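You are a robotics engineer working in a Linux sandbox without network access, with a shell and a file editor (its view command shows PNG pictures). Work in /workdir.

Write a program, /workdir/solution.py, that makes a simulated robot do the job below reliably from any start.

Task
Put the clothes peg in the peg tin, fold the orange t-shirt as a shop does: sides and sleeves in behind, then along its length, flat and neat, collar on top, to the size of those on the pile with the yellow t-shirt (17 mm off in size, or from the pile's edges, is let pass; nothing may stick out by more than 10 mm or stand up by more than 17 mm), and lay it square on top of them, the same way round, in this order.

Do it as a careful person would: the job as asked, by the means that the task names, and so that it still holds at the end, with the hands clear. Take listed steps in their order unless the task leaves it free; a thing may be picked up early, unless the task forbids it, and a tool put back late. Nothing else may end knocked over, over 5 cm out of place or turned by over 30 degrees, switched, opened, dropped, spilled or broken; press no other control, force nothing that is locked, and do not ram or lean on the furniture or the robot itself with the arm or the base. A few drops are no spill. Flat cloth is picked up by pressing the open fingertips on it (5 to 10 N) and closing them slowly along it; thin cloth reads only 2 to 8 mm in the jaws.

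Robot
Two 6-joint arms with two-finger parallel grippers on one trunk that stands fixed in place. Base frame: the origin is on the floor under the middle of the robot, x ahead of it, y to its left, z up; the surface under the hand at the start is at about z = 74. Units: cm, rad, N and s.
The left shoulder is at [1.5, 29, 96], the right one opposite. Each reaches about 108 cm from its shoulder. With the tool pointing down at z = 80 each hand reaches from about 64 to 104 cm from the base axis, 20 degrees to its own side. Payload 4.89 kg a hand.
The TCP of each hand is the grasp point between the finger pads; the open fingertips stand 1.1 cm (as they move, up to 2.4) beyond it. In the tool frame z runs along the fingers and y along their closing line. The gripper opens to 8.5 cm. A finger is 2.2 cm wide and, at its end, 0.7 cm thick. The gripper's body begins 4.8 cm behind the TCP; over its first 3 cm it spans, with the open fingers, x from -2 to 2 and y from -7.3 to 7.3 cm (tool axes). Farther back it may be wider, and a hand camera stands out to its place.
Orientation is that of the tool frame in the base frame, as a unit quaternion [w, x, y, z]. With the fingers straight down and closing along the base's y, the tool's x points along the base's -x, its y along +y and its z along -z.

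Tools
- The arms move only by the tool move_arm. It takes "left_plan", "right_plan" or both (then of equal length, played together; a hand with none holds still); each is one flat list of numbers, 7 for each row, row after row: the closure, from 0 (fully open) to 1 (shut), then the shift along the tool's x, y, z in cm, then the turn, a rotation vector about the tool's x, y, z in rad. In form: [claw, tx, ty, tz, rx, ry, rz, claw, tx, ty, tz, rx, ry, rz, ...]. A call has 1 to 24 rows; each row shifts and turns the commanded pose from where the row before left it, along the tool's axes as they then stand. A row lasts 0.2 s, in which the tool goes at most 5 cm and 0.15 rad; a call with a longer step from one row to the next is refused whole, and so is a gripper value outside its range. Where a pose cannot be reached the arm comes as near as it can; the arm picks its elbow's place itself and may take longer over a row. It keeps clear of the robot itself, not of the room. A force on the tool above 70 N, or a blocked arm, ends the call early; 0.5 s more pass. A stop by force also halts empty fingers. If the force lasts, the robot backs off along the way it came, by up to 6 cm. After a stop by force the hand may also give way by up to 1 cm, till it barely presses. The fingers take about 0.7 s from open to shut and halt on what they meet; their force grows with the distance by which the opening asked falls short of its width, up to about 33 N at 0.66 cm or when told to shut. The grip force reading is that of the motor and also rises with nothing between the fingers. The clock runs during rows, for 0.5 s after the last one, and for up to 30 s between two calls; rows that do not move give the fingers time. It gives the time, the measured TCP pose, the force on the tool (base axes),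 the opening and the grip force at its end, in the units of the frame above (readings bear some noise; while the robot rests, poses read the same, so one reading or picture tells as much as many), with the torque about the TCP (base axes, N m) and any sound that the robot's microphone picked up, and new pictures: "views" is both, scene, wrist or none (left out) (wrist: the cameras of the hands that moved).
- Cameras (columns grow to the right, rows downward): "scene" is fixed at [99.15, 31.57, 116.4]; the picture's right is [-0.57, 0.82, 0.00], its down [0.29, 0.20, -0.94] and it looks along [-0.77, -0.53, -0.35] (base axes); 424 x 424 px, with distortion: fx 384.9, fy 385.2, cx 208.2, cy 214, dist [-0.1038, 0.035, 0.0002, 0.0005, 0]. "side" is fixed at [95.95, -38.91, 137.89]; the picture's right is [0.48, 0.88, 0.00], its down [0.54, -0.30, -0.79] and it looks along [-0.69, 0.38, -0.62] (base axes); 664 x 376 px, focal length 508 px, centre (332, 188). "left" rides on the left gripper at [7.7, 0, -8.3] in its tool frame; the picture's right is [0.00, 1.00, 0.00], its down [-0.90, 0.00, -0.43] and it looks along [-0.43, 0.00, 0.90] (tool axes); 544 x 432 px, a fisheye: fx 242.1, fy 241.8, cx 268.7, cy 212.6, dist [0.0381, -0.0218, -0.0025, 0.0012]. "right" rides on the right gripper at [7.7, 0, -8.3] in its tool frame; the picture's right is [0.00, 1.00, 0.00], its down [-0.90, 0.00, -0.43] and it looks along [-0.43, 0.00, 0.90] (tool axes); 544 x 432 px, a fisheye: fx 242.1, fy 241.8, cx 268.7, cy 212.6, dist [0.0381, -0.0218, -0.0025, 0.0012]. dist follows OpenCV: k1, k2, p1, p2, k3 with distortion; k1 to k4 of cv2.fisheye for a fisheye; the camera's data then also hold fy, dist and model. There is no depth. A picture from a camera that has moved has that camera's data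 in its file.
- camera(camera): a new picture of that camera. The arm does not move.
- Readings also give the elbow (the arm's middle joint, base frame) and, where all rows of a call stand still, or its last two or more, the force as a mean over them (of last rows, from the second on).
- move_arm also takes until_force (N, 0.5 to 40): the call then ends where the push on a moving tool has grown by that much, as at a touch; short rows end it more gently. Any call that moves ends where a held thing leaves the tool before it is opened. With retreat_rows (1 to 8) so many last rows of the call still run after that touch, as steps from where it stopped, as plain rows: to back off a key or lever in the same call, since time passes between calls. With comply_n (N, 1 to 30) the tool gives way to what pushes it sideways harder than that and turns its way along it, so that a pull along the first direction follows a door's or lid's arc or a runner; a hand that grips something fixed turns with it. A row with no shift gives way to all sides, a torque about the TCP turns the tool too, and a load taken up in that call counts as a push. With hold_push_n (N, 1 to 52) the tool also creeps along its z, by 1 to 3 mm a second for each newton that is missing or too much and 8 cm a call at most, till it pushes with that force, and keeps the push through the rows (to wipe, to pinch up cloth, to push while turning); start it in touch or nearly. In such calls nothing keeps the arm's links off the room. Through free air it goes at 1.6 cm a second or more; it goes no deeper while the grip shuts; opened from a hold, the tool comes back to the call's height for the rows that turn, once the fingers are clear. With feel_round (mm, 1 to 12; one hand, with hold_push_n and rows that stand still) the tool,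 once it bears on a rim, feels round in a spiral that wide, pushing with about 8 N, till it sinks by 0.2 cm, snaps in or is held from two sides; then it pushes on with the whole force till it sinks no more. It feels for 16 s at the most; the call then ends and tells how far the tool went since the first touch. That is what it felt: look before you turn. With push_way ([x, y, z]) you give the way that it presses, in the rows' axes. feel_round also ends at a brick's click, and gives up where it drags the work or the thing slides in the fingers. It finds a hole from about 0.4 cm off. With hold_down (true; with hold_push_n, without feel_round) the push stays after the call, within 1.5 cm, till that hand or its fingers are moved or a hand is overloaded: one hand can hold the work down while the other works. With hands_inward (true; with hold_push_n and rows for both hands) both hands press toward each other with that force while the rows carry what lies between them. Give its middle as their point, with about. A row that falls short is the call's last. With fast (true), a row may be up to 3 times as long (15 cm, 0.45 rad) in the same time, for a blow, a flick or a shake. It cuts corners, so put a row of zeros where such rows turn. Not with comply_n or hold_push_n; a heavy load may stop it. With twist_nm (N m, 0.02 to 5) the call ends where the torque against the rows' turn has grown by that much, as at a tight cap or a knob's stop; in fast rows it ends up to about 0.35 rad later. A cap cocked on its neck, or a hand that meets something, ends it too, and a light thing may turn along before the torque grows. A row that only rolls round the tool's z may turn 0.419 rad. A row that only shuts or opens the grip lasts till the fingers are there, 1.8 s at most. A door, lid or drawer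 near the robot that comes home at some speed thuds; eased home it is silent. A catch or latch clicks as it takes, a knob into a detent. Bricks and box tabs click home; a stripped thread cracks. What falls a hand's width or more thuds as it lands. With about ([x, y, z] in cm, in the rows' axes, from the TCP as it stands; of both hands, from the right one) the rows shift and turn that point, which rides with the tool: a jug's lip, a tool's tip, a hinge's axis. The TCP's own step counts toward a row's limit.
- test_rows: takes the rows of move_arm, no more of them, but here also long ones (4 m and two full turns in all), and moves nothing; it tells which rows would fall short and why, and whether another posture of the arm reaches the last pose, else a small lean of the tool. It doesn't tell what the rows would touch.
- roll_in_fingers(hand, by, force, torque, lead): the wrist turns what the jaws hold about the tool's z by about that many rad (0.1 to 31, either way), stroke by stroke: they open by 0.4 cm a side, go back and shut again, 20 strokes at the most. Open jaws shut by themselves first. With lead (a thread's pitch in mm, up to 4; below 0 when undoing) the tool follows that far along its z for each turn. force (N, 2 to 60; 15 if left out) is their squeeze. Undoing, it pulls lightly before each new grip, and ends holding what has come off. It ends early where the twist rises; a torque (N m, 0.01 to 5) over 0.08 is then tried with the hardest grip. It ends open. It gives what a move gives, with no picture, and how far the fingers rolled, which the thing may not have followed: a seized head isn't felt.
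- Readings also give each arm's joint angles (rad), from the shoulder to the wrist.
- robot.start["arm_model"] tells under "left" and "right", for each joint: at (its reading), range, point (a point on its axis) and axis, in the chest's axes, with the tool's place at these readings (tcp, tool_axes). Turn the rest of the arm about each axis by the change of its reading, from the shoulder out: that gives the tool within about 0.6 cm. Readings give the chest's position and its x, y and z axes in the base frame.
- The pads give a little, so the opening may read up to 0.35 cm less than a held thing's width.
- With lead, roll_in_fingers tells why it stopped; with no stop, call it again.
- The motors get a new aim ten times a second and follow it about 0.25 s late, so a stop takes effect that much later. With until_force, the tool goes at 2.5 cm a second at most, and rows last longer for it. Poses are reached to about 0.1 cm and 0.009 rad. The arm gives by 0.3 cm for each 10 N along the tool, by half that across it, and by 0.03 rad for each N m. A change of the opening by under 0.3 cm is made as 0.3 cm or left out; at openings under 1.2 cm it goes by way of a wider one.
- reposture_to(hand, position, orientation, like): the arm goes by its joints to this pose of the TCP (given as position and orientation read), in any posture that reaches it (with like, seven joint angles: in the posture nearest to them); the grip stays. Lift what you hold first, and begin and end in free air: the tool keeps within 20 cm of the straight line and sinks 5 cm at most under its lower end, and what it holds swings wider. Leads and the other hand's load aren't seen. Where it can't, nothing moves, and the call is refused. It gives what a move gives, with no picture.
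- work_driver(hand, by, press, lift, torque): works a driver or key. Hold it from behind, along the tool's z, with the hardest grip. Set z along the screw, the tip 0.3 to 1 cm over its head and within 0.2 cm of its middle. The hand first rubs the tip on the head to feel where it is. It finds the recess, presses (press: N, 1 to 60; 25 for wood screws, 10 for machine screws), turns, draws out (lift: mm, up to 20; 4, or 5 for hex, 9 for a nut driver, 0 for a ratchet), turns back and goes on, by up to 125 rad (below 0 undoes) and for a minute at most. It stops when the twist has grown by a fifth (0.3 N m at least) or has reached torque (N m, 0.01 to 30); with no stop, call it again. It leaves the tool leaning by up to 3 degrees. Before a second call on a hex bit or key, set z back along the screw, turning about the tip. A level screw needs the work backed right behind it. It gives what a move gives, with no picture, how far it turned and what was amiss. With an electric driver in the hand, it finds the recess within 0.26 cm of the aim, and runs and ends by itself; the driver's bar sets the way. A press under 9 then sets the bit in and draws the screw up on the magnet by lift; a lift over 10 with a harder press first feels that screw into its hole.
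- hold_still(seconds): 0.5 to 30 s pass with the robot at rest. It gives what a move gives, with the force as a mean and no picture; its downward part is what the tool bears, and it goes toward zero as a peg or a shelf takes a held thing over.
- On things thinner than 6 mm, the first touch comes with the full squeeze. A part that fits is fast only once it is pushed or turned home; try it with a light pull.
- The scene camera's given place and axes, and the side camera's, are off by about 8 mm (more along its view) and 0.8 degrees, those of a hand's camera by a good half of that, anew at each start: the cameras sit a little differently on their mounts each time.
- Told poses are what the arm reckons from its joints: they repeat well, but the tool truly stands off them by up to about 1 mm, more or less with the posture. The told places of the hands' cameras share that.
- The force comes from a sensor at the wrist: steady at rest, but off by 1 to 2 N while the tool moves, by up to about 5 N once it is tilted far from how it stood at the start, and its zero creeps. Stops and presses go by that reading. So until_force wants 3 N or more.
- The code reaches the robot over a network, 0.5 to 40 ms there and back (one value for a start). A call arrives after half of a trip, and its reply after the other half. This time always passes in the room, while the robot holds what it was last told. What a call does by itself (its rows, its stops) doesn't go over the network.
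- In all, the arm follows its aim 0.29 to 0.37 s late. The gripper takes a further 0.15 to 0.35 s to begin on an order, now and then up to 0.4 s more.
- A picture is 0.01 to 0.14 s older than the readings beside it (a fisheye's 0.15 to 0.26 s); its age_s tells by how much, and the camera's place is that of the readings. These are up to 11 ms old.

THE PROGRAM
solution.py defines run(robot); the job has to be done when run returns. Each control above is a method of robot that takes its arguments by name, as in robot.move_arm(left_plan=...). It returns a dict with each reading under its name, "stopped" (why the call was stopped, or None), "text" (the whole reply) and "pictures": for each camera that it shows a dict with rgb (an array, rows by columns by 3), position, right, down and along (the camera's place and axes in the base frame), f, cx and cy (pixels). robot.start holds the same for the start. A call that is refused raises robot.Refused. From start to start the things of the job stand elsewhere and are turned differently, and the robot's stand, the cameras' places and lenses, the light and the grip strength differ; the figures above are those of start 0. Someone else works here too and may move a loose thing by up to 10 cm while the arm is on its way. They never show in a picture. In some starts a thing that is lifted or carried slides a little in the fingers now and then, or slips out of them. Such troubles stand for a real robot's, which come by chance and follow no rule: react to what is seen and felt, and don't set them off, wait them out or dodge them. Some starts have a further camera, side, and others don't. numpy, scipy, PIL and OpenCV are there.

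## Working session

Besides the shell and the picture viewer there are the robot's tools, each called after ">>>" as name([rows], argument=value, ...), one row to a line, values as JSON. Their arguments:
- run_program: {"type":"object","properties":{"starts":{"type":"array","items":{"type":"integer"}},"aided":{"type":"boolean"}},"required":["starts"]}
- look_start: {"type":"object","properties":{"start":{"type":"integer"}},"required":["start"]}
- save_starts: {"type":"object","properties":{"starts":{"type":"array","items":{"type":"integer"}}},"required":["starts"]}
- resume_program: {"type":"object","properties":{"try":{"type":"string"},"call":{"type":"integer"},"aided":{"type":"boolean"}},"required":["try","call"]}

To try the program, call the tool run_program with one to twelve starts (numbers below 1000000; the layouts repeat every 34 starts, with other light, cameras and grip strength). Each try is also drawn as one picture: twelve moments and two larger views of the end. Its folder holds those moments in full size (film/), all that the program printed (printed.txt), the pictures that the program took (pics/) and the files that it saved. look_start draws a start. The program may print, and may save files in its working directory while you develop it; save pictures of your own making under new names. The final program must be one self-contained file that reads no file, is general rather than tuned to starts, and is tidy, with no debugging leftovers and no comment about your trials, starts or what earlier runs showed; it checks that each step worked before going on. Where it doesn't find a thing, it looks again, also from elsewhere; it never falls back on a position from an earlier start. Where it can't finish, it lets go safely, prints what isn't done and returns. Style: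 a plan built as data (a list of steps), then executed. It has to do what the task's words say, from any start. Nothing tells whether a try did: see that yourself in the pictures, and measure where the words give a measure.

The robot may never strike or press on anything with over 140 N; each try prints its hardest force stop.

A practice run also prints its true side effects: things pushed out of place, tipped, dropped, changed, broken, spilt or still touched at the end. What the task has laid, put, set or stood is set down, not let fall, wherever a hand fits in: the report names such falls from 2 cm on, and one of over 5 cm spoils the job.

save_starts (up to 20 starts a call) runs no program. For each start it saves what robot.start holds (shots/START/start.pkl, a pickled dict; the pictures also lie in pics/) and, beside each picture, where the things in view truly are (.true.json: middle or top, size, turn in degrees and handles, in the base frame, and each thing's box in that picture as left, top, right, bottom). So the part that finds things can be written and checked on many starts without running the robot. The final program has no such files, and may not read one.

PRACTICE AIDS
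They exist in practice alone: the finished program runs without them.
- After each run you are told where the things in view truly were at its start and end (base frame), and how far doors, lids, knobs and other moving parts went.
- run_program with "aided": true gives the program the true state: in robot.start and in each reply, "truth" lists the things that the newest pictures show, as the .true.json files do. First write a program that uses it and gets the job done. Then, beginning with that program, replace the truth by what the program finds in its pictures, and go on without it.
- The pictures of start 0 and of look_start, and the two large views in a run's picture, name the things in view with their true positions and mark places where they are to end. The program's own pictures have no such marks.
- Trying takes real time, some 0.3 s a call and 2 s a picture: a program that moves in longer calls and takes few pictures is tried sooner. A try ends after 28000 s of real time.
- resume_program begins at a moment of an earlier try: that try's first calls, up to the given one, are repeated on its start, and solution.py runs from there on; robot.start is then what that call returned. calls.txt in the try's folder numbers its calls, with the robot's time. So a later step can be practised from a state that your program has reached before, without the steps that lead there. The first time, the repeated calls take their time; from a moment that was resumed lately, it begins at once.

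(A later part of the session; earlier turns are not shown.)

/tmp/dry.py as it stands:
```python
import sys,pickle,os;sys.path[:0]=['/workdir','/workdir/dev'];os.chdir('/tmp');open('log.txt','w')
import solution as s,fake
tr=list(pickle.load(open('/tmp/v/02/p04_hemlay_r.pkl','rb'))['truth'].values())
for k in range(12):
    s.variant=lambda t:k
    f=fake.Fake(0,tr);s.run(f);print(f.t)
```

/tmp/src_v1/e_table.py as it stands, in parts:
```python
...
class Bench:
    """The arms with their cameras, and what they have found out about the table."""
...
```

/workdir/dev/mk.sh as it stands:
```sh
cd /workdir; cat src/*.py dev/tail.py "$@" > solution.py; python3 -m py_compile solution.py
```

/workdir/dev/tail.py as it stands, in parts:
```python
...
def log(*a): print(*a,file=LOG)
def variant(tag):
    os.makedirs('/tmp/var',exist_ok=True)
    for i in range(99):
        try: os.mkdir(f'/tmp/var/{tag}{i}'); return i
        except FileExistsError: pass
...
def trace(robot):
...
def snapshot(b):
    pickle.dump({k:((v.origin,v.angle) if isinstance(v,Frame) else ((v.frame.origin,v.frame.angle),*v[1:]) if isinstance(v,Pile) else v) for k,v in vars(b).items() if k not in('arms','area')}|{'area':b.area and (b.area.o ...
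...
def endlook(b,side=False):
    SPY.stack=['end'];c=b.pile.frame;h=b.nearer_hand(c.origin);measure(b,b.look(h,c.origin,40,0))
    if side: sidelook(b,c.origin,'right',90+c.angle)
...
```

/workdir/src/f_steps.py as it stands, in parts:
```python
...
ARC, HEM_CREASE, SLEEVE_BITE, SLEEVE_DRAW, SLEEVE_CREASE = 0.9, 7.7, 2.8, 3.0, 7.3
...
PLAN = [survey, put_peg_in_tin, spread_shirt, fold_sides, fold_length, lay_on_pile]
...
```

```bash
cd /workdir; cat dev/mounts.py dev/seq.py dev/prof.py dev/strip.py dev/ends.py dev/dry.py dev/x5.py dev/fake.py; ls runs | tail -40; cat dev/lay.py
```

```text
import sys,time;sys.path.insert(0,'/workdir/dev')
from geo import *
for f in sorted(glob.glob('/workdir/src/*.py')): exec(compile(open(f).read(),f,'exec'))
np.set_printoptions(precision=2,suppress=True,linewidth=200)
def mont(out,c,f='/workdir/dev/m.jpg'):
    out=list(out)
    while len(out)%c: out.append(out[0]*0)
    cv2.imwrite(f,np.vstack([np.hstack(out[i:i+c]) for i in range(0,len(out),c)]),[1,88])
def up(im): return np.ascontiguousarray(im[::-1,::-1,::-1])
def draw(im,G,pts,col=(0,0,255),closed=True):
    cv2.polylines(im,[np.int32((np.asarray(pts)-G.origin)*G.per_cm*8)[:,::-1].copy()],closed,col,1,cv2.LINE_AA,3)
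def label(im,t):
    for i,l in enumerate(t.split('\n')):
        cv2.putText(im,l,(3,13+14*i),0,.42,(0,0,0),3);cv2.putText(im,l,(3,13+14*i),0,.42,(255,255,255),1)
    return im
def L(f): return pickle.load(open(f,'rb'))
def P(f):
    p=L(f);p['rgb']=cv2.imdecode(p['rgb'],-1);return p
def pics(run,pat='p*'): return sorted(glob.glob(f'/workdir/runs/{run}/{pat}.pkl'))
def raw(fs,c=3,k=.6): mont([label(cv2.resize(P(f)['rgb'][:,:,::-1],None,fx=k,fy=k,interpolation=cv2.INTER_AREA),f.split('/')[-2][-6:]+' '+f.split('/')[-1][:-4]) for f in fs],c)
def last_mounts(run):
    M={}
    for f in pics(run): M[f[-5]]=L(f)['mount']
    return M
# seq.py RUN... : one row per run of plan views from spread_shirt on
exec(open('/workdir/dev/mounts.py').read())
def plan(f,r=30,k=3.4,z=.6,c=None):
    p=P(f);v=View(p,p['mount']);e=Frame(*p['edge']);end='end' in f or 'inspect' in f
    t=p['truth'].get('orange t-shirt');c=np.array(t['centre'][:2]) if t else p['shirt']
    if end: z=5;r2=17;g=Grid(c,r2,6)
    else: g=Grid(c,r,k)
    im=up(v.plan(g,TABLE+z)[0]);return label(cv2.resize(im,(205,205)),f.split('/')[-2].split('start')[1]+' '+f.split('/')[-1][1:-4].replace('spread_shir','').replace('fold_','')[:20])
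if __name__=='__main__':
    out=[];n=int(sys.argv[1])
    for run in sys.argv[2:]:
        fs=[f for f in pics(run) if not any(w in f for w in('survey','peg','stretch'))]
        fs=[f for f in fs if not('lay_on' in f and f==[g for g in fs if 'lay_on' in g][0])][1:]
        row=[plan(f) for f in fs];row+=[row[0]*0]*(-len(row)%n);out+=row
    mont(out,n)
exec(open('/workdir/dev/mounts.py').read())
def shape_of(f,z=.8):
    p=P(f);v=View(p,p['mount']);e=Frame(*p['edge']);c=np.array(p['shirt']);g=Grid(c,34,6);return find_shirt(Colours(v,e,g,TABLE+z),c),p,v,g
if __name__=='__main__':
  out=[]
  for run in sys.argv[1:]:
    for f in [f for f in pics(run) if 'fold_' in f][-2:]:
        S,p,v,g=shape_of(f);ax=Frame(*p['axis']);st=[2,5,8,12,16,20,24,28,32,36,40]
        H=half_widths(S,ax,st);print(run[9:],f[-20:],'L',H[:,0].round(1),'R',H[:,1].round(1))
        if 'length' in f: print('   W',H.sum(1).round(1))
        G=Grid((20,0),26,9);G.places=ax.world(G.places);out.append(label(up(v.plan(G,TABLE+.8)[0])[:,90:-90].copy(),run[9:]))
  mont(out,4)
exec(open('/workdir/dev/mounts.py').read())
out=[];n=int(sys.argv[1])
for run in sys.argv[2:]:
    for f in pics(run+'*')[-n:]:
        p=P(f);v=View(p,p['mount']);ax=Frame(*p['axis'])
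        G=Grid((20,0),26,7);G.places=ax.world(G.places);out.append(label(up(v.plan(G,TABLE+.8)[0])[:,30:-30].copy(),run[:3]+f[-14:-4]))
mont(out,min(len(out),n if n>3 else 2*n if n>1 else 5))
exec(open('/workdir/dev/mounts.py').read())
def tile(f):
    p=P(f);v=View(p,p['mount']);name=f.split('/')[-2][:3]+f.split('/')[-2][9:]+' '+f.split('/')[-1][:-4]
    if v.position[2]<90:
        d=unit(v.axes[:2,2]);g=Grid((0,0),16,10);u,w=np.meshgrid(np.linspace(16,-16,321),np.linspace(86,70,161))
        T=p['truth'];c=np.array(T['orange t-shirt']['centre'][:2]);dist=(c-v.position[:2])@d
        pts=np.dstack([v.position[:2]+dist*d+u[...,None]*across(d),w]);uv=project(dict(p,position=v.position,right=v.axes[:,0],down=v.axes[:,1],along=v.axes[:,2]),pts).astype(np.float32)
        im=cv2.remap(p['rgb'],uv[...,0],uv[...,1],cv2.INTER_CUBIC)[:,:,::-1].copy()
        for z in range(74,85,2): cv2.line(im,(0,(86-z)*10),(12,(86-z)*10),(255,0,0));cv2.putText(im,str(z),(14,(86-z)*10+4),0,.35,(255,0,0))
        return label(np.vstack([im,np.zeros((160,321,3),np.uint8)]),name)
    G=Grid((0,0),16,10);xy=G.places
    if 'end' in f or 'inspect' in f:
        t=p['truth']['folded yellow t-shirt'];F=Frame(t['centre'][:2],t['yaw']+90);G.places=F.world(xy);im=v.plan(G,79.2)[0].copy();draw(im,G,FOLDED_OUTLINE*(10.95,9),(0,0,255))
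    else: G.places=Frame(*p['axis']).world(xy+(10,0));im=v.plan(G,75.1)[0]
    return label(up(im),name)
if __name__=='__main__':
    out=[]
    for run in sys.argv[2:]:
        fs=pics(run+'*');out+=[tile(f) for f in fs if any(w in f.split('/')[-1] for w in('side_','end'))or f==([g for g in fs if 'lay_on' in g]or[0])[-1]]
    mont(out,int(sys.argv[1]))
import os,sys
exec(open('/workdir/dev/mounts.py').read())
os.makedirs('/tmp/dry',exist_ok=True);os.chdir('/tmp/dry');os.system('rm -f log.txt *.pkl')
exec(open('/workdir/dev/tail.py').read())
from fake import Fake
pics,mounts=L('/tmp/cal238.pkl')
class F(Fake):
    k=0
    def camera(s,camera):
        own=[p for h,p in pics if h==camera];s.k+=1
        return dict(text='',stopped=None,pictures={camera:own[s.k%len(own)]},truth=None)
def shp(P,axis):
    g=Grid(axis.world((20,0)),40,5);m=np.zeros((g.size,)*2,np.uint8)
    cv2.fillPoly(m,[np.int32((axis.world(P)-g.origin)*5)[:,::-1].copy()],1);return Shape(g,m>0)
def attempt(f,*a):
    try: f(*a);print(f.__name__,'ok',SPY.last['clock'])
    except Exception: print(f.__name__,traceback.format_exc()[-700:])
b=Bench(trace(F(0)))
attempt(survey,b)
ax=Frame((42,-15),3)
b.search=lambda finder,near,what,*a:(b.look('left',near),dict(peg=b.peg).get(what[-3:],False))[1]
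find_peg=lambda *p:b.peg
attempt(take_peg,b)
Bench.see_shirt=lambda s,z=0:(s.look('right',s.shirt,50),S)[1]
S=shp(SHIRT_OUTLINE,ax)
fs=find_shirt;find_shirt=lambda c,n:S
attempt(stretch_out,b,S)
attempt(lay_by_hem,b,shp(SHIRT_OUTLINE,Frame((70,-15),180)),Frame((45,-15),180))
attempt(smooth_sleeves,b,S,ax)
attempt(spread_shirt,b)
b.axis=ax
attempt(fold_sides,b)
S=shp(mirrored([(0,0),(-1.6,5.5),(0,8.7),(42.6,7.7)]),ax)
attempt(fold_length,b)
S=shp(mirrored([(0,0),(-1.6,5.5),(0,8.7),(20.6,8.7)]),ax)
b.see_pile=lambda:0
attempt(lay_on_pile,b)
attempt(endlook,b)
cv2.imwrite('/workdir/dev/m.jpg',cv2.resize(b.free[::-1,::-1].astype(np.uint8)*255,None,fx=2,fy=2))
@guarded
def run(robot):
    b=Bench(trace(robot))
    for s in PLAN[:2]: globals()[s.__name__](b);snapshot(b)
    print('edge',fmt(b.edge),fmt(b.pile))
"""kinematic stand-in for dry runs of the motion code"""
import pickle,numpy as np,sys
from scipy.spatial.transform import Rotation as Ro
class Fake:
    class Refused(Exception): pass
    def __init__(s,n=0,truth=None):
        s.start=pickle.load(open(f'/workdir/shots/{n}/start.pkl','rb'));s.start['truth']=truth;s.r=dict(s.start);s.t=0
        s.P={h:(np.array(s.r[h+'_position']),Ro.from_quat(np.roll(s.r[h+'_orientation'],-1))) for h in('left','right')}
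    def move_arm(s,**kw):
        r=dict(s.r);r['text']='';r['stopped']=None
        for h in s.P:
            if h+'_plan' in kw:
                rows=np.reshape(kw[h+'_plan'],(-1,7));p,R=s.P[h];assert len(rows)<=24
                for w in rows:
                    assert np.linalg.norm(w[1:4])<=5 and (np.linalg.norm(w[4:])<=.15 or np.abs(w[1:6]).max()<1e-6),w
                    p=p+R.apply(w[1:4]);R=R*Ro.from_rotvec(w[4:])
                s.P[h]=(p,R);r[h+'_position']=p.round(2).tolist();r[h+'_orientation']=np.roll(R.as_quat(),1).tolist();r[h+'_gripper_width']=max(.35,8.5*(1-w[0]));r[h+'_force']=[0,0,round(max(0,(76.65-p[2])*33),1)]
        s.t+=.5+.2*len(rows);r['clock']=round(s.t,1);s.r=r;return r
    def camera(s,camera): return dict(text='',stopped=None,pictures=s.start['pictures'],truth=s.start['truth'])
014_start442
014_start476
014_start510
014_start544
014_start578
014_start612
014_start646
014_start680
014_start714
014_start748
014_start782
015_start612
016_start612
017_start35
017_start36
017_start37
017_start39
017_start40
017_start816
018_start69
018_start70
018_start71
018_start73
018_start74
018_start850
019_start73
020_start73
021_start73
022_start73
023_start73
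024_start38
024_start42
024_start44
024_start49
024_start50
024_start54
024_start59
024_start60
024_start65
024_start66
import sys;sys.path.insert(0,'/workdir/dev')
from geo import *
R=lambda v:[round(x) for x in v[:2]]
for s in range(10,34):
    T=truth(s);y=T.get('folded yellow t-shirt');t=T.get('peg tin');o=T['orange t-shirt'];p=T.get('clothes peg')
    print(s,'pile',y and (R(y['centre']),round(y['yaw']+90)),'tin',t and R(t['centre']),'peg',p and R(p['centre']),'heap',R(o['centre']),'cuff',R(o['own_corners'][2]))
```

```bash
cd /workdir; sed -i 's/range(10,34)/range(34)/' dev/lay.py; python3 dev/lay.py; cat dev/geo.py | head -40
cat > dev/x6.py <<'EOF'
VAR=[dict(SLEEVE_BITE=a,SLEEVE_DRAW=b,SLEEVE_CREASE=c) for a,b,c in ((2.8,3,7.3),(3.8,2.5,7.3),(3.3,2,7.0))]
@guarded
def run(robot):
    k=variant('x6a_');V=VAR[k%len(VAR)];globals().update(V);log('variant',k,V,time.time());print('variant',k)
    b=Bench(trace(robot))
    for s in PLAN: globals()[s.__name__](b);snapshot(b)
    endlook(b)
EOF
bash dev/mk.sh dev/x6.py; sed -i '/smooth_sleeves/d' dev/dry.py; python3 dev/dry.py
```

```text
0 pile ([76, 4], 24) tin [46, 9] peg [48, -8] heap [54, -20] cuff [60, -29]
1 pile ([61, 13], 28) tin [38, 26] peg [36, 7] heap [52, -10] cuff [55, -21]
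2 pile ([77, 0], -25) tin [46, 16] peg [48, -10] heap [60, -21] cuff [63, -31]
3 pile ([67, 0], 14) tin [38, 19] peg [37, -4] heap [53, -20] cuff [54, -31]
4 pile ([84, 7], -14) tin [61, 18] peg [60, -8] heap [76, -21] cuff [83, -29]
5 pile ([66, 8], -10) tin [43, 20] peg [41, 1] heap [59, -21] cuff [64, -31]
6 pile ([78, 10], -16) tin [48, 25] peg [50, 0] heap [61, -15] cuff [64, -25]
7 pile ([66, 1], -4) tin [41, 9] peg [47, -4] heap [50, -25] cuff [53, -36]
8 pile ([85, 18], 8) tin [62, 30] peg [60, 3] heap [80, -10] cuff [84, -20]
9 pile ([67, 0], -15) tin [44, 13] peg [47, -6] heap [46, -24] cuff [53, -32]
10 pile None tin [68, 14] peg [66, 1] heap [72, -23] cuff [74, -34]
11 pile ([63, -3], 26) tin [40, 7] peg [41, -9] heap [54, -26] cuff [59, -35]
12 pile ([67, 11], 25) tin [38, 22] peg [45, 5] heap [51, -12] cuff [54, -22]
13 pile ([70, 9], 14) tin None peg [43, 3] heap [55, -11] cuff [60, -21]
14 pile ([78, 6], 11) tin [52, 19] peg [56, 8] heap [66, -25] cuff [67, -36]
15 pile ([90, 26], 10) tin [61, 39] peg [73, 31] heap [73, 6] cuff [77, -4]
16 pile None tin [56, 15] peg [61, -2] heap [70, -20] cuff [78, -28]
17 pile ([74, 2], 1) tin [49, 14] peg [47, -8] heap [51, -22] cuff [57, -31]
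18 pile ([72, 9], 11) tin [44, 17] peg [48, 4] heap [52, -21] cuff [57, -31]
19 pile ([81, -3], -11) tin [54, 15] peg [51, -9] heap [71, -26] cuff [76, -36]
20 pile None tin [74, 8] peg [70, -10] heap [86, -30] cuff [92, -38]
21 pile ([68, -7], -8) tin [37, 9] peg [45, -7] heap [45, -35] cuff [54, -42]
22 pile ([65, 2], 23) tin [39, 15] peg [44, -4] heap [52, -23] cuff [61, -30]
23 pile ([59, 2], 11) tin [37, 18] peg [36, 7] heap [55, -22] cuff [60, -32]
24 pile ([65, 9], -11) tin [36, 20] peg [42, -2] heap [51, -19] cuff [55, -30]
25 pile None tin [64, 49] peg [68, 30] heap [70, 15] cuff [77, 6]
26 pile ([88, 16], -4) tin [56, 34] peg [69, 25] heap [70, 0] cuff [74, -10]
27 pile ([63, 5], 8) tin [36, 12] peg [40, -7] heap [46, -30] cuff [49, -40]
28 pile ([82, 3], 19) tin [52, 12] peg [50, -6] heap [66, -19] cuff [71, -29]
29 pile ([82, -2], 29) tin [52, 8] peg [52, -3] heap [62, -32] cuff [65, -42]
30 pile ([62, 13], -4) tin None peg [35, 19] heap [45, -4] cuff [50, -13]
31 pile None tin [78, 26] peg [86, 9] heap [87, -19] cuff [92, -29]
32 pile ([88, 18], -8) tin [65, 25] peg [68, 13] heap [82, -13] cuff [85, -24]
33 pile ([58, 14], 0) tin [36, 21] peg [36, 1] heap [44, -13] cuff [52, -20]
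import numpy as np, cv2, json, glob, pickle
def project(cam,P):
    P=np.asarray(P,float)-np.asarray(cam['position'])
    x=P@np.asarray(cam['right']);y=P@np.asarray(cam['down']);z=P@np.asarray(cam['along'])
    fx=cam['f'];fy=cam.get('fy',fx)
    if cam.get('model')=='fisheye':
        r=np.hypot(x,y)+1e-9;t=np.arctan2(r,z);k=cam['dist'];t2=t*t
        d=t*(1+t2*(k[0]+t2*(k[1]+t2*(k[2]+t2*k[3]))))
        u,v=x/r*d,y/r*d
    else:
        u,v=x/z,y/z
        if 'dist' in cam:
            k1,k2,p1,p2,k3=cam['dist'];r2=u*u+v*v;g=1+r2*(k1+r2*(k2+r2*k3))
            u,v=u*g+2*p1*u*v+p2*(r2+2*u*u),v*g+p1*(r2+2*v*v)+2*p2*u*v
    return np.stack([cam['cx']+fx*u,cam['cy']+fy*v],-1)
def ortho(cam,x0,x1,y0,y1,z,s=10):
    # top view: up = +x, left = +y
    xs=x1-(np.arange(round((x1-x0)*s))+.5)/s; ys=y1-(np.arange(round((y1-y0)*s))+.5)/s
    X,Y=np.meshgrid(xs,ys,indexing='ij')
    uv=project(cam,np.stack([X,Y,X*0+z],-1)).astype(np.float32)
    return cv2.remap(cam['rgb'],uv[...,0],uv[...,1],cv2.INTER_CUBIC)
def truth(s):
    T={}
    for f in glob.glob(f'/workdir/shots/{s}/pics/*.true.json'):
        for t in json.load(open(f))['things']:
            if 'centre' in t: T[t['name']]=t
    return T
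def start(s): return pickle.load(open(f'/workdir/shots/{s}/start.pkl','rb'))
def load(f):
    c=json.load(open(f.replace('.png','.json')));c['rgb']=cv2.imread(f)[:,:,::-1].copy();return c
def grid(im,x0,x1,y0,y1,s,d=5):
    im=im[:,:,::-1].copy()
    for x in range(int(np.ceil(x0/d)*d),int(x1),d):
        r=int((x1-x)*s);cv2.line(im,(0,r),(8,r),(255,0,0));cv2.putText(im,str(x),(10,r+4),0,.4,(255,0,0))
        for y in range(int(np.ceil(y0/d)*d),int(y1),d): cv2.circle(im,(int((y1-y)*s),r),1,(255,0,0),-1)
    for y in range(int(np.ceil(y0/d)*d),int(y1),d):
        c=int((y1-y)*s);cv2.line(im,(c,0),(c,8),(255,0,0));cv2.putText(im,str(y),(c-10,20),0,.4,(255,0,0))
    return im
def og(cam,x0,x1,y0,y1,z,s): return grid(ortho(cam,x0,x1,y0,y1,z,s),x0,x1,y0,y1,s)
survey ok 18.2
take_peg Traceback (most recent call last):
  File "/workdir/dev/dry.py", line 16, in attempt
    try: f(*a);print(f.__name__,'ok',SPY.last['clock'])
         ~^^^^
  File "<string>", line 49, in g
  File "/workdir/src/f_steps.py", line 76, in take_peg
    raise Trouble("the peg is not in the jaws")
Trouble: the peg is not in the jaws

stretch_out ok 68.0
lay_by_hem ok 98.6
spread_shirt ok 102.1
fold_sides ok 165.8
fold_length ok 184.0
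lay_on_pile ok 208.9
endlook Traceback (most recent call last):
  File "/workdir/dev/dry.py", line 16, in attempt
    try: f(*a);print(f.__name__,'ok',SPY.last['clock'])
         ~^^^^
  File "<string>", line 88, in endlook
  File "<string>", line 80, in measure
KeyError: 'folded yellow t-shirt'
```

>>> run_program(starts=[103,104,107,109,111,113], aided=true)

```text
start 103: the program ran to its end; ended at 304 s after 162 calls; force stops 0; side effects: none; picture: runs/025_start103/film.png
truly, at the start (base frame, cm): clothes peg middle [36.3, 7.1, 74.8], turned -117.0 degrees; peg tin top [37.7, 25.9, 74.4], turned -91.0 degrees; orange t-shirt middle [52.2, -10.3, 77.2], its own corners (two of the hem, then the upper outer ends) [[44.3, -9.2, 74.1], [51.6, -9.9, 74.1], [55.1, -21.0, 74.1], [48.3, -1.7, 74.1]], the middle of its top edge [59.9, -14.2, 74.5], 21% lying open; kettle lid middle [84.1, 52.5, 97.5], turned to -0.0 degrees (shut 0.0, open 82.0); mug middle [60.0, 48.0, 80.7], turned -70.0 degrees; kettle switch middle [74.3, 47.3, 79.8], turned to 0.0 degrees (shut 0.0, open 14.0); kettle middle [84.0, 49.7, 87.4], turned -90.0 degrees; folded yellow t-shirt middle [60.9, 12.7, 77.1], turned -62.0 degrees; mug middle [60.0, 64.0, 80.7], turned -120.0 degrees; kettle base middle [84.0, 52.8, 77.1], turned -90.0 degrees; folded blue t-shirt middle [61.5, 13.2, 75.0], turned -64.0 degrees; peg tin middle [37.7, 25.9, 76.0], turned -91.0 degrees
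truly, at the end (base frame, cm): clothes peg middle [37.5, 25.8, 75.2], turned 164.0 degrees; peg tin top [37.7, 25.9, 74.4], turned -91.0 degrees; orange t-shirt middle [60.1, 12.3, 79.5], its own corners (two of the hem, then the upper outer ends) [[65.3, 23.2, 78.9], [69.9, 15.8, 79.1], [63.5, 18.3, 78.7], [60.9, 7.8, 80.0]], the middle of its top edge [69.1, 18.4, 78.8], 27% lying open; folded yellow t-shirt middle [60.9, 12.7, 77.1], turned -62.0 degrees; folded blue t-shirt middle [61.5, 13.2, 75.0], turned -64.0 degrees; miniature television middle [63.5, -51.0, 76.7], turned -86.0 degrees; peg tin middle [37.7, 25.9, 76.0], turned -91.0 degrees; miniature window shade middle [71.3, -49.0, 75.4], turned -88.0 degrees; miniature fireplace middle [79.2, -49.0, 81.5], turned -84.0 degrees; mug middle [60.0, 48.0, 80.7], turned -70.0 degrees; kettle switch middle [74.3, 47.3, 79.8], turned to 0.0 degrees (shut 0.0, open 14.0)
truly, parts that move: kettle lid turns from 0 (shut) to 82 (open) degrees: -0 at the start, -0 to -0 on the way, -0 at the end; kettle switch turns from 0 (shut) to 14 (open) degrees: 0 at the start, 0 to 0 on the way, 0 at the end
variant 2
x -11.4..11.1 y -10.0..10.2 size 22.5x20.1 top 81.4 mean 79.5

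start 104: the program ran to its end; ended at 194 s after 101 calls; force stops 0; side effects: child tee is still touched; picture: runs/025_start104/film.png
truly, at the start (base frame, cm): clothes peg middle [48.3, -10.4, 74.8], turned -20.0 degrees; peg tin top [45.7, 15.7, 74.4], turned -96.0 degrees; orange t-shirt middle [60.5, -20.6, 77.2], its own corners (two of the hem, then the upper outer ends) [[52.7, -19.2, 74.1], [59.9, -20.1, 74.1], [63.0, -31.4, 74.1], [57.0, -11.9, 74.1]], the middle of its top edge [68.1, -24.8, 74.5], 20% lying open; peg tin middle [45.7, 15.7, 76.0], turned -96.0 degrees; mug middle [70.0, 38.0, 80.7], turned -70.0 degrees; folded yellow t-shirt middle [76.9, 0.5, 77.1], turned -115.0 degrees; miniature television middle [73.5, -61.0, 76.7], turned -86.0 degrees
truly, at the end (base frame, cm): clothes peg middle [45.9, 15.6, 75.2], turned -15.0 degrees; peg tin top [45.7, 15.7, 74.4], turned -96.0 degrees; orange t-shirt middle [32.9, -31.8, 102.0], its own corners (two of the hem, then the upper outer ends) [[34.4, -7.8, 106.1], [27.7, -25.7, 97.5], [33.5, -50.1, 110.9], [29.8, -19.9, 83.8]], the middle of its top edge [32.4, -44.0, 92.5], 21% lying open
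truly, parts that move: kettle switch turns from 0 (shut) to 14 (open) degrees: 0 at the start, 0 to 0 on the way, 0 at the end
variant 5
FAILED Trouble('the left hand does not hold the cloth')

start 107: the program ran to its end; ended at 272 s after 144 calls; force stops 0; side effects: none; picture: runs/025_start107/film.png
truly, at the start (base frame, cm): clothes peg middle [40.6, 0.7, 74.8], turned 12.0 degrees; peg tin top [43.0, 19.8, 74.4], turned -14.0 degrees; orange t-shirt middle [59.1, -20.9, 77.2], its own corners (two of the hem, then the upper outer ends) [[51.2, -21.2, 74.1], [58.4, -20.5, 74.1], [63.9, -30.8, 74.1], [53.8, -13.1, 74.1]], the middle of its top edge [67.5, -23.3, 74.5], 20% lying open; folded yellow t-shirt middle [66.1, 7.6, 77.1], turned -100.0 degrees; folded blue t-shirt middle [67.1, 7.3, 75.0], turned -102.0 degrees; peg tin middle [43.0, 19.8, 76.0], turned -14.0 degrees; mug middle [65.0, 43.0, 80.7], turned -70.0 degrees; kettle switch middle [79.3, 42.3, 79.8], turned to 0.0 degrees (shut 0.0, open 14.0)
truly, at the end (base frame, cm): clothes peg middle [43.1, 19.9, 75.2], turned -16.0 degrees; peg tin top [43.0, 19.8, 74.4], turned -14.0 degrees; orange t-shirt middle [65.4, 8.2, 79.6], its own corners (two of the hem, then the upper outer ends) [[74.2, 10.4, 78.8], [74.1, 3.3, 78.7], [68.3, 5.1, 80.5], [67.5, 3.2, 80.6]], the middle of its top edge [76.5, 8.6, 78.3], 28% lying open; folded yellow t-shirt middle [66.1, 7.6, 77.1], turned -100.0 degrees; folded blue t-shirt middle [67.1, 7.3, 75.0], turned -102.0 degrees; miniature television middle [68.5, -56.0, 76.7], turned -86.0 degrees; peg tin middle [43.0, 19.8, 76.0], turned -14.0 degrees; miniature window shade middle [76.3, -54.0, 75.4], turned -88.0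 degrees; miniature fireplace middle [84.2, -54.0, 81.5], turned -84.0 degrees; mug middle [65.0, 43.0, 80.7], turned -70.0 degrees; kettle switch middle [79.3, 42.3, 79.8], turned to 0.0 degrees (shut 0.0, open 14.0)
truly, parts that move: kettle switch turns from 0 (shut) to 14 (open) degrees: 0 at the start, 0 to 0 on the way, 0 at the end; kettle lid turns from 0 (shut) to 82 (open) degrees: -0 at the start, -0 to -0 on the way, -0 at the end
variant 4
x -11.5..11.8 y -8.9..10.9 size 23.3x19.9 top 82.0 mean 79.6

start 109: the program ran to its end; ended at 275 s after 148 calls; force stops 0; side effects: none; picture: runs/025_start109/film.png
truly, at the start (base frame, cm): clothes peg middle [47.0, -4.2, 74.8], turned 56.0 degrees; peg tin top [41.3, 8.9, 74.4], turned -73.0 degrees; orange t-shirt middle [50.5, -25.4, 77.2], its own corners (two of the hem, then the upper outer ends) [[42.7, -24.1, 74.1], [49.9, -24.9, 74.1], [53.0, -36.2, 74.1], [47.0, -16.7, 74.1]], the middle of its top edge [58.1, -29.6, 74.5], 20% lying open; folded yellow t-shirt middle [66.5, 0.8, 77.1], turned -94.0 degrees; folded blue t-shirt middle [67.5, 0.7, 75.0], turned -97.0 degrees; peg tin middle [41.3, 8.9, 76.0], turned -73.0 degrees; mug middle [65.0, 33.0, 80.7], turned -70.0 degrees; kettle switch middle [79.3, 32.3, 79.8], turned to 0.0 degrees (shut 0.0, open 14.0)
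truly, at the end (base frame, cm): clothes peg middle [41.7, 8.9, 75.2], turned -15.0 degrees; peg tin top [41.3, 8.9, 74.4], turned -73.0 degrees; orange t-shirt middle [65.2, 0.7, 79.6], its own corners (two of the hem, then the upper outer ends) [[74.2, 3.9, 78.9], [74.5, -3.6, 78.6], [68.4, 5.5, 79.1], [68.7, -4.7, 80.3]], the middle of its top edge [76.1, -0.3, 78.4], 26% lying open; folded yellow t-shirt middle [66.5, 0.8, 77.1], turned -94.0 degrees; folded blue t-shirt middle [67.5, 0.7, 75.0], turned -97.0 degrees; miniature television middle [68.5, -66.0, 76.7], turned -86.0 degrees; peg tin middle [41.3, 8.9, 76.0], turned -73.0 degrees; mug middle [65.0, 33.0, 80.7], turned -70.0 degrees; kettle switch middle [79.3, 32.3, 79.8], turned to 0.0 degrees (shut 0.0, open 14.0); kettle lid middle [89.0, 37.5, 97.5], turned to -0.0 degrees (shut 0.0, open 82.0); miniature window shade middle [76.3, -64.0, 75.4], turned -88.0 degrees; miniature fireplace middle [84.2, -64.0, 81.5], turned -84.0 degrees
truly, parts that move: kettle switch turns from 0 (shut) to 14 (open) degrees: 0 at the start, 0 to 0 on the way, 0 at the end; kettle lid turns from 0 (shut) to 82 (open) degrees: -0 at the start, -0 to -0 on the way, -0 at the end
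variant 1
x -11.6..10.7 y -9.6..9.3 size 22.2x19.0 top 82.0 mean 79.6

start 111: the program ran to its end; ended at 262 s after 141 calls; force stops 0; side effects: child tee is still touched; picture: runs/025_start111/film.png
truly, at the start (base frame, cm): clothes peg middle [47.4, -5.6, 74.8], turned 46.0 degrees; peg tin top [43.6, 12.9, 74.4], turned -103.0 degrees; orange t-shirt middle [46.5, -23.8, 77.2], its own corners (two of the hem, then the upper outer ends) [[38.9, -26.0, 74.1], [45.8, -23.6, 74.1], [53.4, -32.4, 74.1], [39.5, -17.5, 74.1]], the middle of its top edge [55.2, -24.2, 74.5], 21% lying open; miniature television middle [68.5, -61.0, 76.7], turned -86.0 degrees; peg tin middle [43.6, 12.9, 76.0], turned -103.0 degrees; miniature fireplace middle [84.2, -59.0, 81.5], turned -84.0 degrees; folded yellow t-shirt middle [66.8, 0.5, 77.1], turned -105.0 degrees; miniature window shade middle [76.3, -59.0, 75.4], turned -88.0 degrees; folded blue t-shirt middle [67.7, 0.5, 75.0], turned -107.0 degrees; miniature canvas middle [68.5, -70.5, 75.3], turned -90.0 degrees; mug middle [65.0, 38.0, 80.7], turned -70.0 degrees; miniature cabinet middle [76.5, -73.0, 76.8], turned -86.0 degrees
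truly, at the end (base frame, cm): clothes peg middle [43.8, 12.7, 75.2], turned -15.0 degrees; peg tin top [43.6, 12.9, 74.4], turned -103.0 degrees; orange t-shirt middle [55.9, -38.1, 75.0], its own corners (two of the hem, then the upper outer ends) [[75.7, -28.8, 75.8], [76.3, -29.6, 75.8], [48.1, -38.0, 76.1], [47.3, -47.7, 75.1]], the middle of its top edge [38.7, -47.1, 74.4], 46% lying open; miniature window shade middle [76.3, -59.0, 75.4], turned -88.0 degrees; folded yellow t-shirt middle [66.8, 0.5, 77.1], turned -105.0 degrees; folded blue t-shirt middle [67.7, 0.5, 75.0], turned -107.0 degrees; miniature fireplace middle [84.2, -59.0, 81.5], turned -84.0 degrees; miniature television middle [68.5, -61.0, 76.7], turned -86.0 degrees; miniature window wall middle [92.4, -66.5, 82.1], turned -90.0 degrees; slotted wall block middle [95.0, -66.5, 75.3], turned -90.0 degrees; miniature canvas middle [68.5, -70.5, 75.3], turned -90.0 degrees; miniature plain wall middle [97.6, -66.5, 82.1], turned -90.0 degrees; miniature cabinet middle [76.5, -73.0, 76.8], turned -86.0 degrees; miniature bookshelf middle [83.8, -74.0, 75.4], turned -90.0 degrees
truly, parts that move: kettle switch turns from 0 (shut) to 14 (open) degrees: 0 at the start, 0 to 0 on the way, 0 at the end
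variant 3
FAILED Trouble('the right hand does not hold the cloth')

start 113: the program ran to its end; ended at 102 s after 56 calls; force stops 0; side effects: child tee is still touched; picture: runs/025_start113/film.png
truly, at the start (base frame, cm): clothes peg middle [40.9, -8.9, 74.8], turned 6.0 degrees; peg tin top [40.5, 6.6, 74.4], turned -97.0 degrees; orange t-shirt middle [54.5, -25.4, 77.2], its own corners (two of the hem, then the upper outer ends) [[46.6, -25.8, 74.1], [53.8, -25.1, 74.1], [59.3, -35.4, 74.1], [49.1, -17.7, 74.1]], the middle of its top edge [62.9, -27.8, 74.5], 21% lying open; folded yellow t-shirt middle [63.3, -3.2, 77.1], turned -64.0 degrees; folded blue t-shirt middle [64.0, -2.7, 75.0], turned -67.0 degrees; peg tin middle [40.5, 6.6, 76.0], turned -97.0 degrees; mug middle [65.0, 33.0, 80.7], turned -70.0 degrees; miniature television middle [68.5, -66.0, 76.7], turned -86.0 degrees
truly, at the end (base frame, cm): clothes peg middle [40.8, 6.5, 75.2], turned -15.0 degrees; peg tin top [40.5, 6.6, 74.4], turned -97.0 degrees; orange t-shirt middle [32.5, -46.7, 98.1], its own corners (two of the hem, then the upper outer ends) [[29.7, -32.6, 77.7], [33.8, -62.1, 79.0], [36.0, -67.9, 108.8], [28.0, -23.0, 110.5]], the middle of its top edge [27.6, -46.9, 99.3], 20% lying open
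truly, parts that move: kettle switch turns from 0 (shut) to 14 (open) degrees: 0 at the start, 0 to 0 on the way, 0 at the end; kettle lid turns from 0 (shut) to 82 (open) degrees: -0 at the start, -0 to -0 on the way, -0 at the end
variant 0
FAILED Trouble('a move ended early: out of reach')
```

```bash
cd /workdir; python3 dev/seq.py 9 025_start103 025_start104 025_start107 025_start109 025_start111 025_start113; cp dev/m.jpg dev/m1.jpg; python3 dev/ends.py 6 025_start103 025_start107 025_start109; for r in 104 111 113; do echo == $r; grep -v 'pic ' runs/025_start$r/log.txt | grep -v '^  File\|^    ~\|^Trace' | tail -22 | cut -c1-260; done
```

```text
== 104
         l:z103.9 w4.16 r:z74.7 w0.65 T[[71.6,-13.3,74.2],[52.7,-28.4,75.5],[68.7,-46.7,74.1],[39.0,-21.7,74.9]] n[49.6,-45.7,74.2] top78.1 o0.6
    [96] 183.0s pinch {l:B([57.2, -18.2],out0,yaw-90,lean0)} 4.20
TXT 99 stopped in row 8 (left hand): the force on the tool changed by as much as was asked; the commanded pose now lies on the row's line, as far along as the tool got
         l:z74.5 w0.16 r:z77.2 w0.65 T[[59.5,-15.9,74.1],[55.7,-27.8,77.8],[53.7,-56.2,76.5],[49.4,-17.9,74.1]] n[54.5,-39.0,74.2] top79.7 o0.31
     room_for -> F([33.6, -30.7],0.0)
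     TROUBLE in stretch_out the left hand does not hold the cloth
   TROUBLE in spread_shirt the left hand does not hold the cloth
    try: f(robot)
         ~^^^^^^^
    for s in PLAN: globals()[s.__name__](b);snapshot(b)
                   ~~~~~~~~~~~~~~~~~~~~~^^^
    try: r=f(*a,**k)
           ~^^^^^^^^
    stretch_out(bench, shape)
    try: r=f(*a,**k)
           ~^^^^^^^^
    span.move([(span.frame, TABLE + 22), (lay.moved(8), TABLE + 38), (lay, TABLE + 38)])
    check_held(self.arms, HANDS)
    raise Trouble(f"the {hand} hand does not hold the cloth")
<run_path>.Trouble: the left hand does not hold the cloth

1798416257.7217863
== 111
    [133] 247.0s let_go {r:[-0.83, 1.25, 0.3]}
         l:z103.9 w2.55 r:z83.3 w2.61 T[[75.9,-29.2,75.6],[76.3,-29.4,76.1],[48.0,-38.1,76.1],[47.1,-47.8,75.1]] n[38.6,-47.2,74.3] top78.6 o0.47
[135] 249.8s fold_length
   see_shirt -> S([57.0, -37.6],680)
   straightened -> F([37.2, -46.6],24.5)
  [137] 252.2s pinch {l:B([72.9, -24.5],out25,yaw-65,lean20) r:B([76.8, -34.4],out25,yaw-65,lean20)} 2.70 0.30
     TROUBLE in pinch the right hand does not hold the cloth
   TROUBLE in fold_length the right hand does not hold the cloth
    try: f(robot)
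         ~^^^^^^^
    for s in PLAN: globals()[s.__name__](b);snapshot(b)
                   ~~~~~~~~~~~~~~~~~~~~~^^^
    try: r=f(*a,**k)
           ~^^^^^^^^
    pinch(arms, bites, HEM_BITE + 1.2, 0.3)
    try: r=f(*a,**k)
           ~^^^^^^^^
    check_held(arms, bites)
    raise Trouble(f"the {hand} hand does not hold the cloth")
<run_path>.Trouble: the right hand does not hold the cloth

1798416313.4344974
== 113
     room_for -> F([32.1, -45.8],10.0)
    [49] 94.0s tauten 21.80
         half 21.9
TXT 56 left hand out of reach, approached as far as the arm can: row 1 (row 1: the arm would meet the other arm; short by 2.0 cm and 0.0 rad)
     TROUBLE in stretch_out a move ended early: out of reach
   TROUBLE in spread_shirt a move ended early: out of reach
    try: f(robot)
         ~^^^^^^^
    for s in PLAN: globals()[s.__name__](b);snapshot(b)
                   ~~~~~~~~~~~~~~~~~~~~~^^^
    try: r=f(*a,**k)
           ~^^^^^^^^
    stretch_out(bench, shape)
    try: r=f(*a,**k)
           ~^^^^^^^^
    span.move([(lay, TABLE + 30), (lay.moved(13), TABLE + 26), (lay.moved(28), TABLE + 11.6)])
    self.arms.move({hand: [self.pose(hand, *station) for station in stations] for hand in HANDS}, **options)
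    self.play({hand: chain + chain[-1:] * rest for hand, chain in states.items()}, **options)
    raise Trouble(f"a move ended early: {self.reading['stopped'] or 'out of reach'}")
<run_path>.Trouble: a move ended early: out of reach

1798415628.7760954Traceback (most recent call last):
  File "/workdir/dev/seq.py", line 14, in <module>
    row=[plan(f) for f in fs];row+=[row[0]*0]*(-len(row)%n);out+=row
                                    ~~~^^^
IndexError: list index out of range
```

View /workdir/dev/m1.jpg

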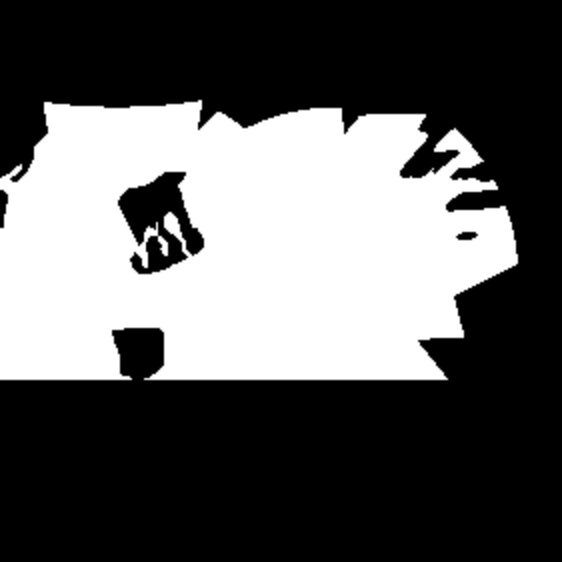

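View /workdir/dev/m.jpg

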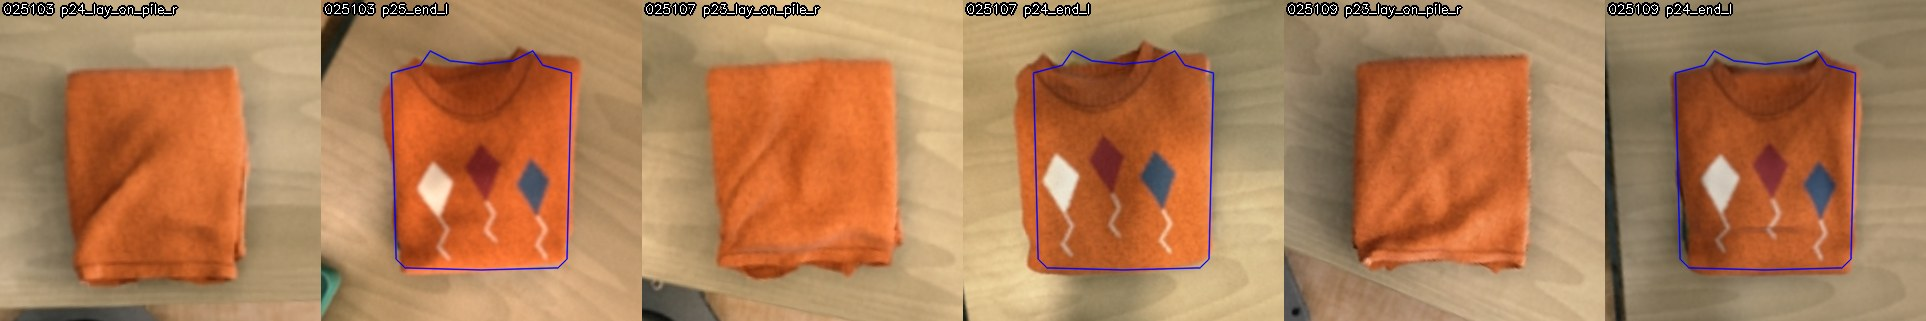

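```bash
cd /workdir; sed -i 's/row=\[plan(f) for f in fs\];row+=\[row\[0\]\*0\]/row=[plan(f) for f in fs];row+=[np.zeros((205,205,3),np.uint8)]/' dev/seq.py; python3 dev/seq.py 9 025_start103 025_start104 025_start107 025_start109 025_start111; grep -h MEASURE runs/025*/log.txt; grep -v 'pic \|^TXT.*stopped in row' runs/025_start104/log.txt | sed -n '14,42p' | cut -c1-230
```

```text
MEASURE x -11.4..11.1 y -10.0..10.2 size 22.5x20.1 top 81.4 mean 79.5 | L [8.5, 8.8, 9.1, 9.9, 9.7] R [8.8, 9.2, 9.2, 9.5, 9.7] back [-11.4, -11.2, -10.6] front [10.1, 11.1] corners [[-11.0, 8.0], [-10.2, -8.1], [9.8, -9.6], [7.5, 10.1]] own [[8.8, 7.2], [9.4, -1.5], [4.9, 3.7], [-2.3, -4.3]] neck [9.9, 1.2]
MEASURE x -11.5..11.8 y -8.9..10.9 size 23.3x19.9 top 82.0 mean 79.6 | L [9.4, 10.2, 10.5, 10.9, 10.6] R [8.9, 8.7, 8.8, 8.8, 8.7] back [-11.5, -11.2, -10.6] front [10.5, 11.8] corners [[-9.4, -8.7], [10.3, -8.0], [8.4, 10.1], [-10.4, 9.2]] own [[7.5, 4.2], [8.6, -2.8], [2.6, -2.1], [2.1, -4.1]] neck [10.1, 2.8]
MEASURE x -11.6..10.7 y -9.6..9.3 size 22.2x19.0 top 82.0 mean 79.6 | L [7.7, 8.3, 8.8, 9.2, 9.3] R [9.0, 9.1, 9.2, 9.6, 9.3] back [-11.5, -11.5, -11.4] front [9.9, 10.7] corners [[-11.2, -8.3], [9.0, -9.3], [8.7, 9.3], [-10.7, 7.6]] own [[7.5, 3.6], [8.3, -3.8], [1.6, 4.8], [2.6, -5.3]] neck [9.7, -0.4]
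   find_tin -> [45.7, 15.67]
   find_tin -> [45.68, 15.64]
   peg_is_in_tin -> True
[32] 61.8s spread_shirt
   see_shirt -> S([60.6, -21.1],306)
   find_flat_shirt -> None
  [34] 63.4s stretch_out S([60.6, -21.1],306)
     room_for -> F([53.6, -12.7],-90.0)
     loose_end -> ([65.35, -29.59] [-0.87, -0.49])
    [34] 63.4s pinch {r:B([65.4, -29.6],out-151,yaw-61,lean0)} 4.20
         l:z104.0 w8.53 r:z74.2 w0.49 T[[52.7,-19.2,74.1],[60.0,-20.2,74.1],[65.4,-30.0,75.2],[57.0,-11.9,74.1]] n[68.3,-24.8,74.5] top85.0 o0.19
    [43] 82.5s pinch {l:B([55.5, -14.5],out0,yaw-90,lean0)} 4.20
         l:z74.3 w0.51 r:z77.4 w0.49 T[[59.2,-13.3,74.6],[62.4,-25.6,74.2],[53.6,-56.0,78.4],[52.3,-11.7,75.0]] n[46.0,-34.9,74.2] top79.3 o0.36
     room_for -> F([33.6, -30.7],0.0)
    [49] 94.7s tauten 21.80
         half 21.9
    [57] 105.9s let_go {l:[0.0, 0.0, 0.0] r:[0.0, 0.0, 0.0]} 4.20
         l:z82.5 w4.21 r:z82.4 w4.21 T[[67.7,-12.2,74.2],[67.1,-22.2,74.1],[71.1,-48.1,75.5],[68.1,-9.9,75.4]] n[57.7,-31.5,74.2] top78.4 o0.29
   see_shirt -> S([64.5, -28.9],429)
   find_flat_shirt -> None
  [61] 111.9s stretch_out S([64.5, -28.9],429)
     room_for -> F([53.6, -12.7],-90.0)
     loose_end -> ([68.28, -45.79] [0.92, -0.39])
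    [61] 111.9s pinch {r:B([68.3, -45.8],out-23,yaw-113,lean0)} 4.20
         l:z104.0 w4.21 r:z74.5 w0.68 T[[67.7,-12.2,74.2],[67.1,-22.2,74.1],[68.2,-47.1,74.7],[68.1,-9.9,75.4]] n[57.7,-31.5,74.2] top78.4 o0.27
    [69] 132.1s pinch {l:B([58.2, -14.7],out0,yaw-90,lean0)} 4.20
         l:z74.2 w0.49 r:z77.5 w0.65 T[[58.4,-11.9,74.8],[59.4,-27.6,76.4],[53.8,-56.9,77.6],[44.1,-17.9,74.1]] n[50.1,-38.4,74.2] top79.5 o0.39
     room_for -> F([33.6, -30.7],0.0)
    [76] 144.6s tauten 21.80
```

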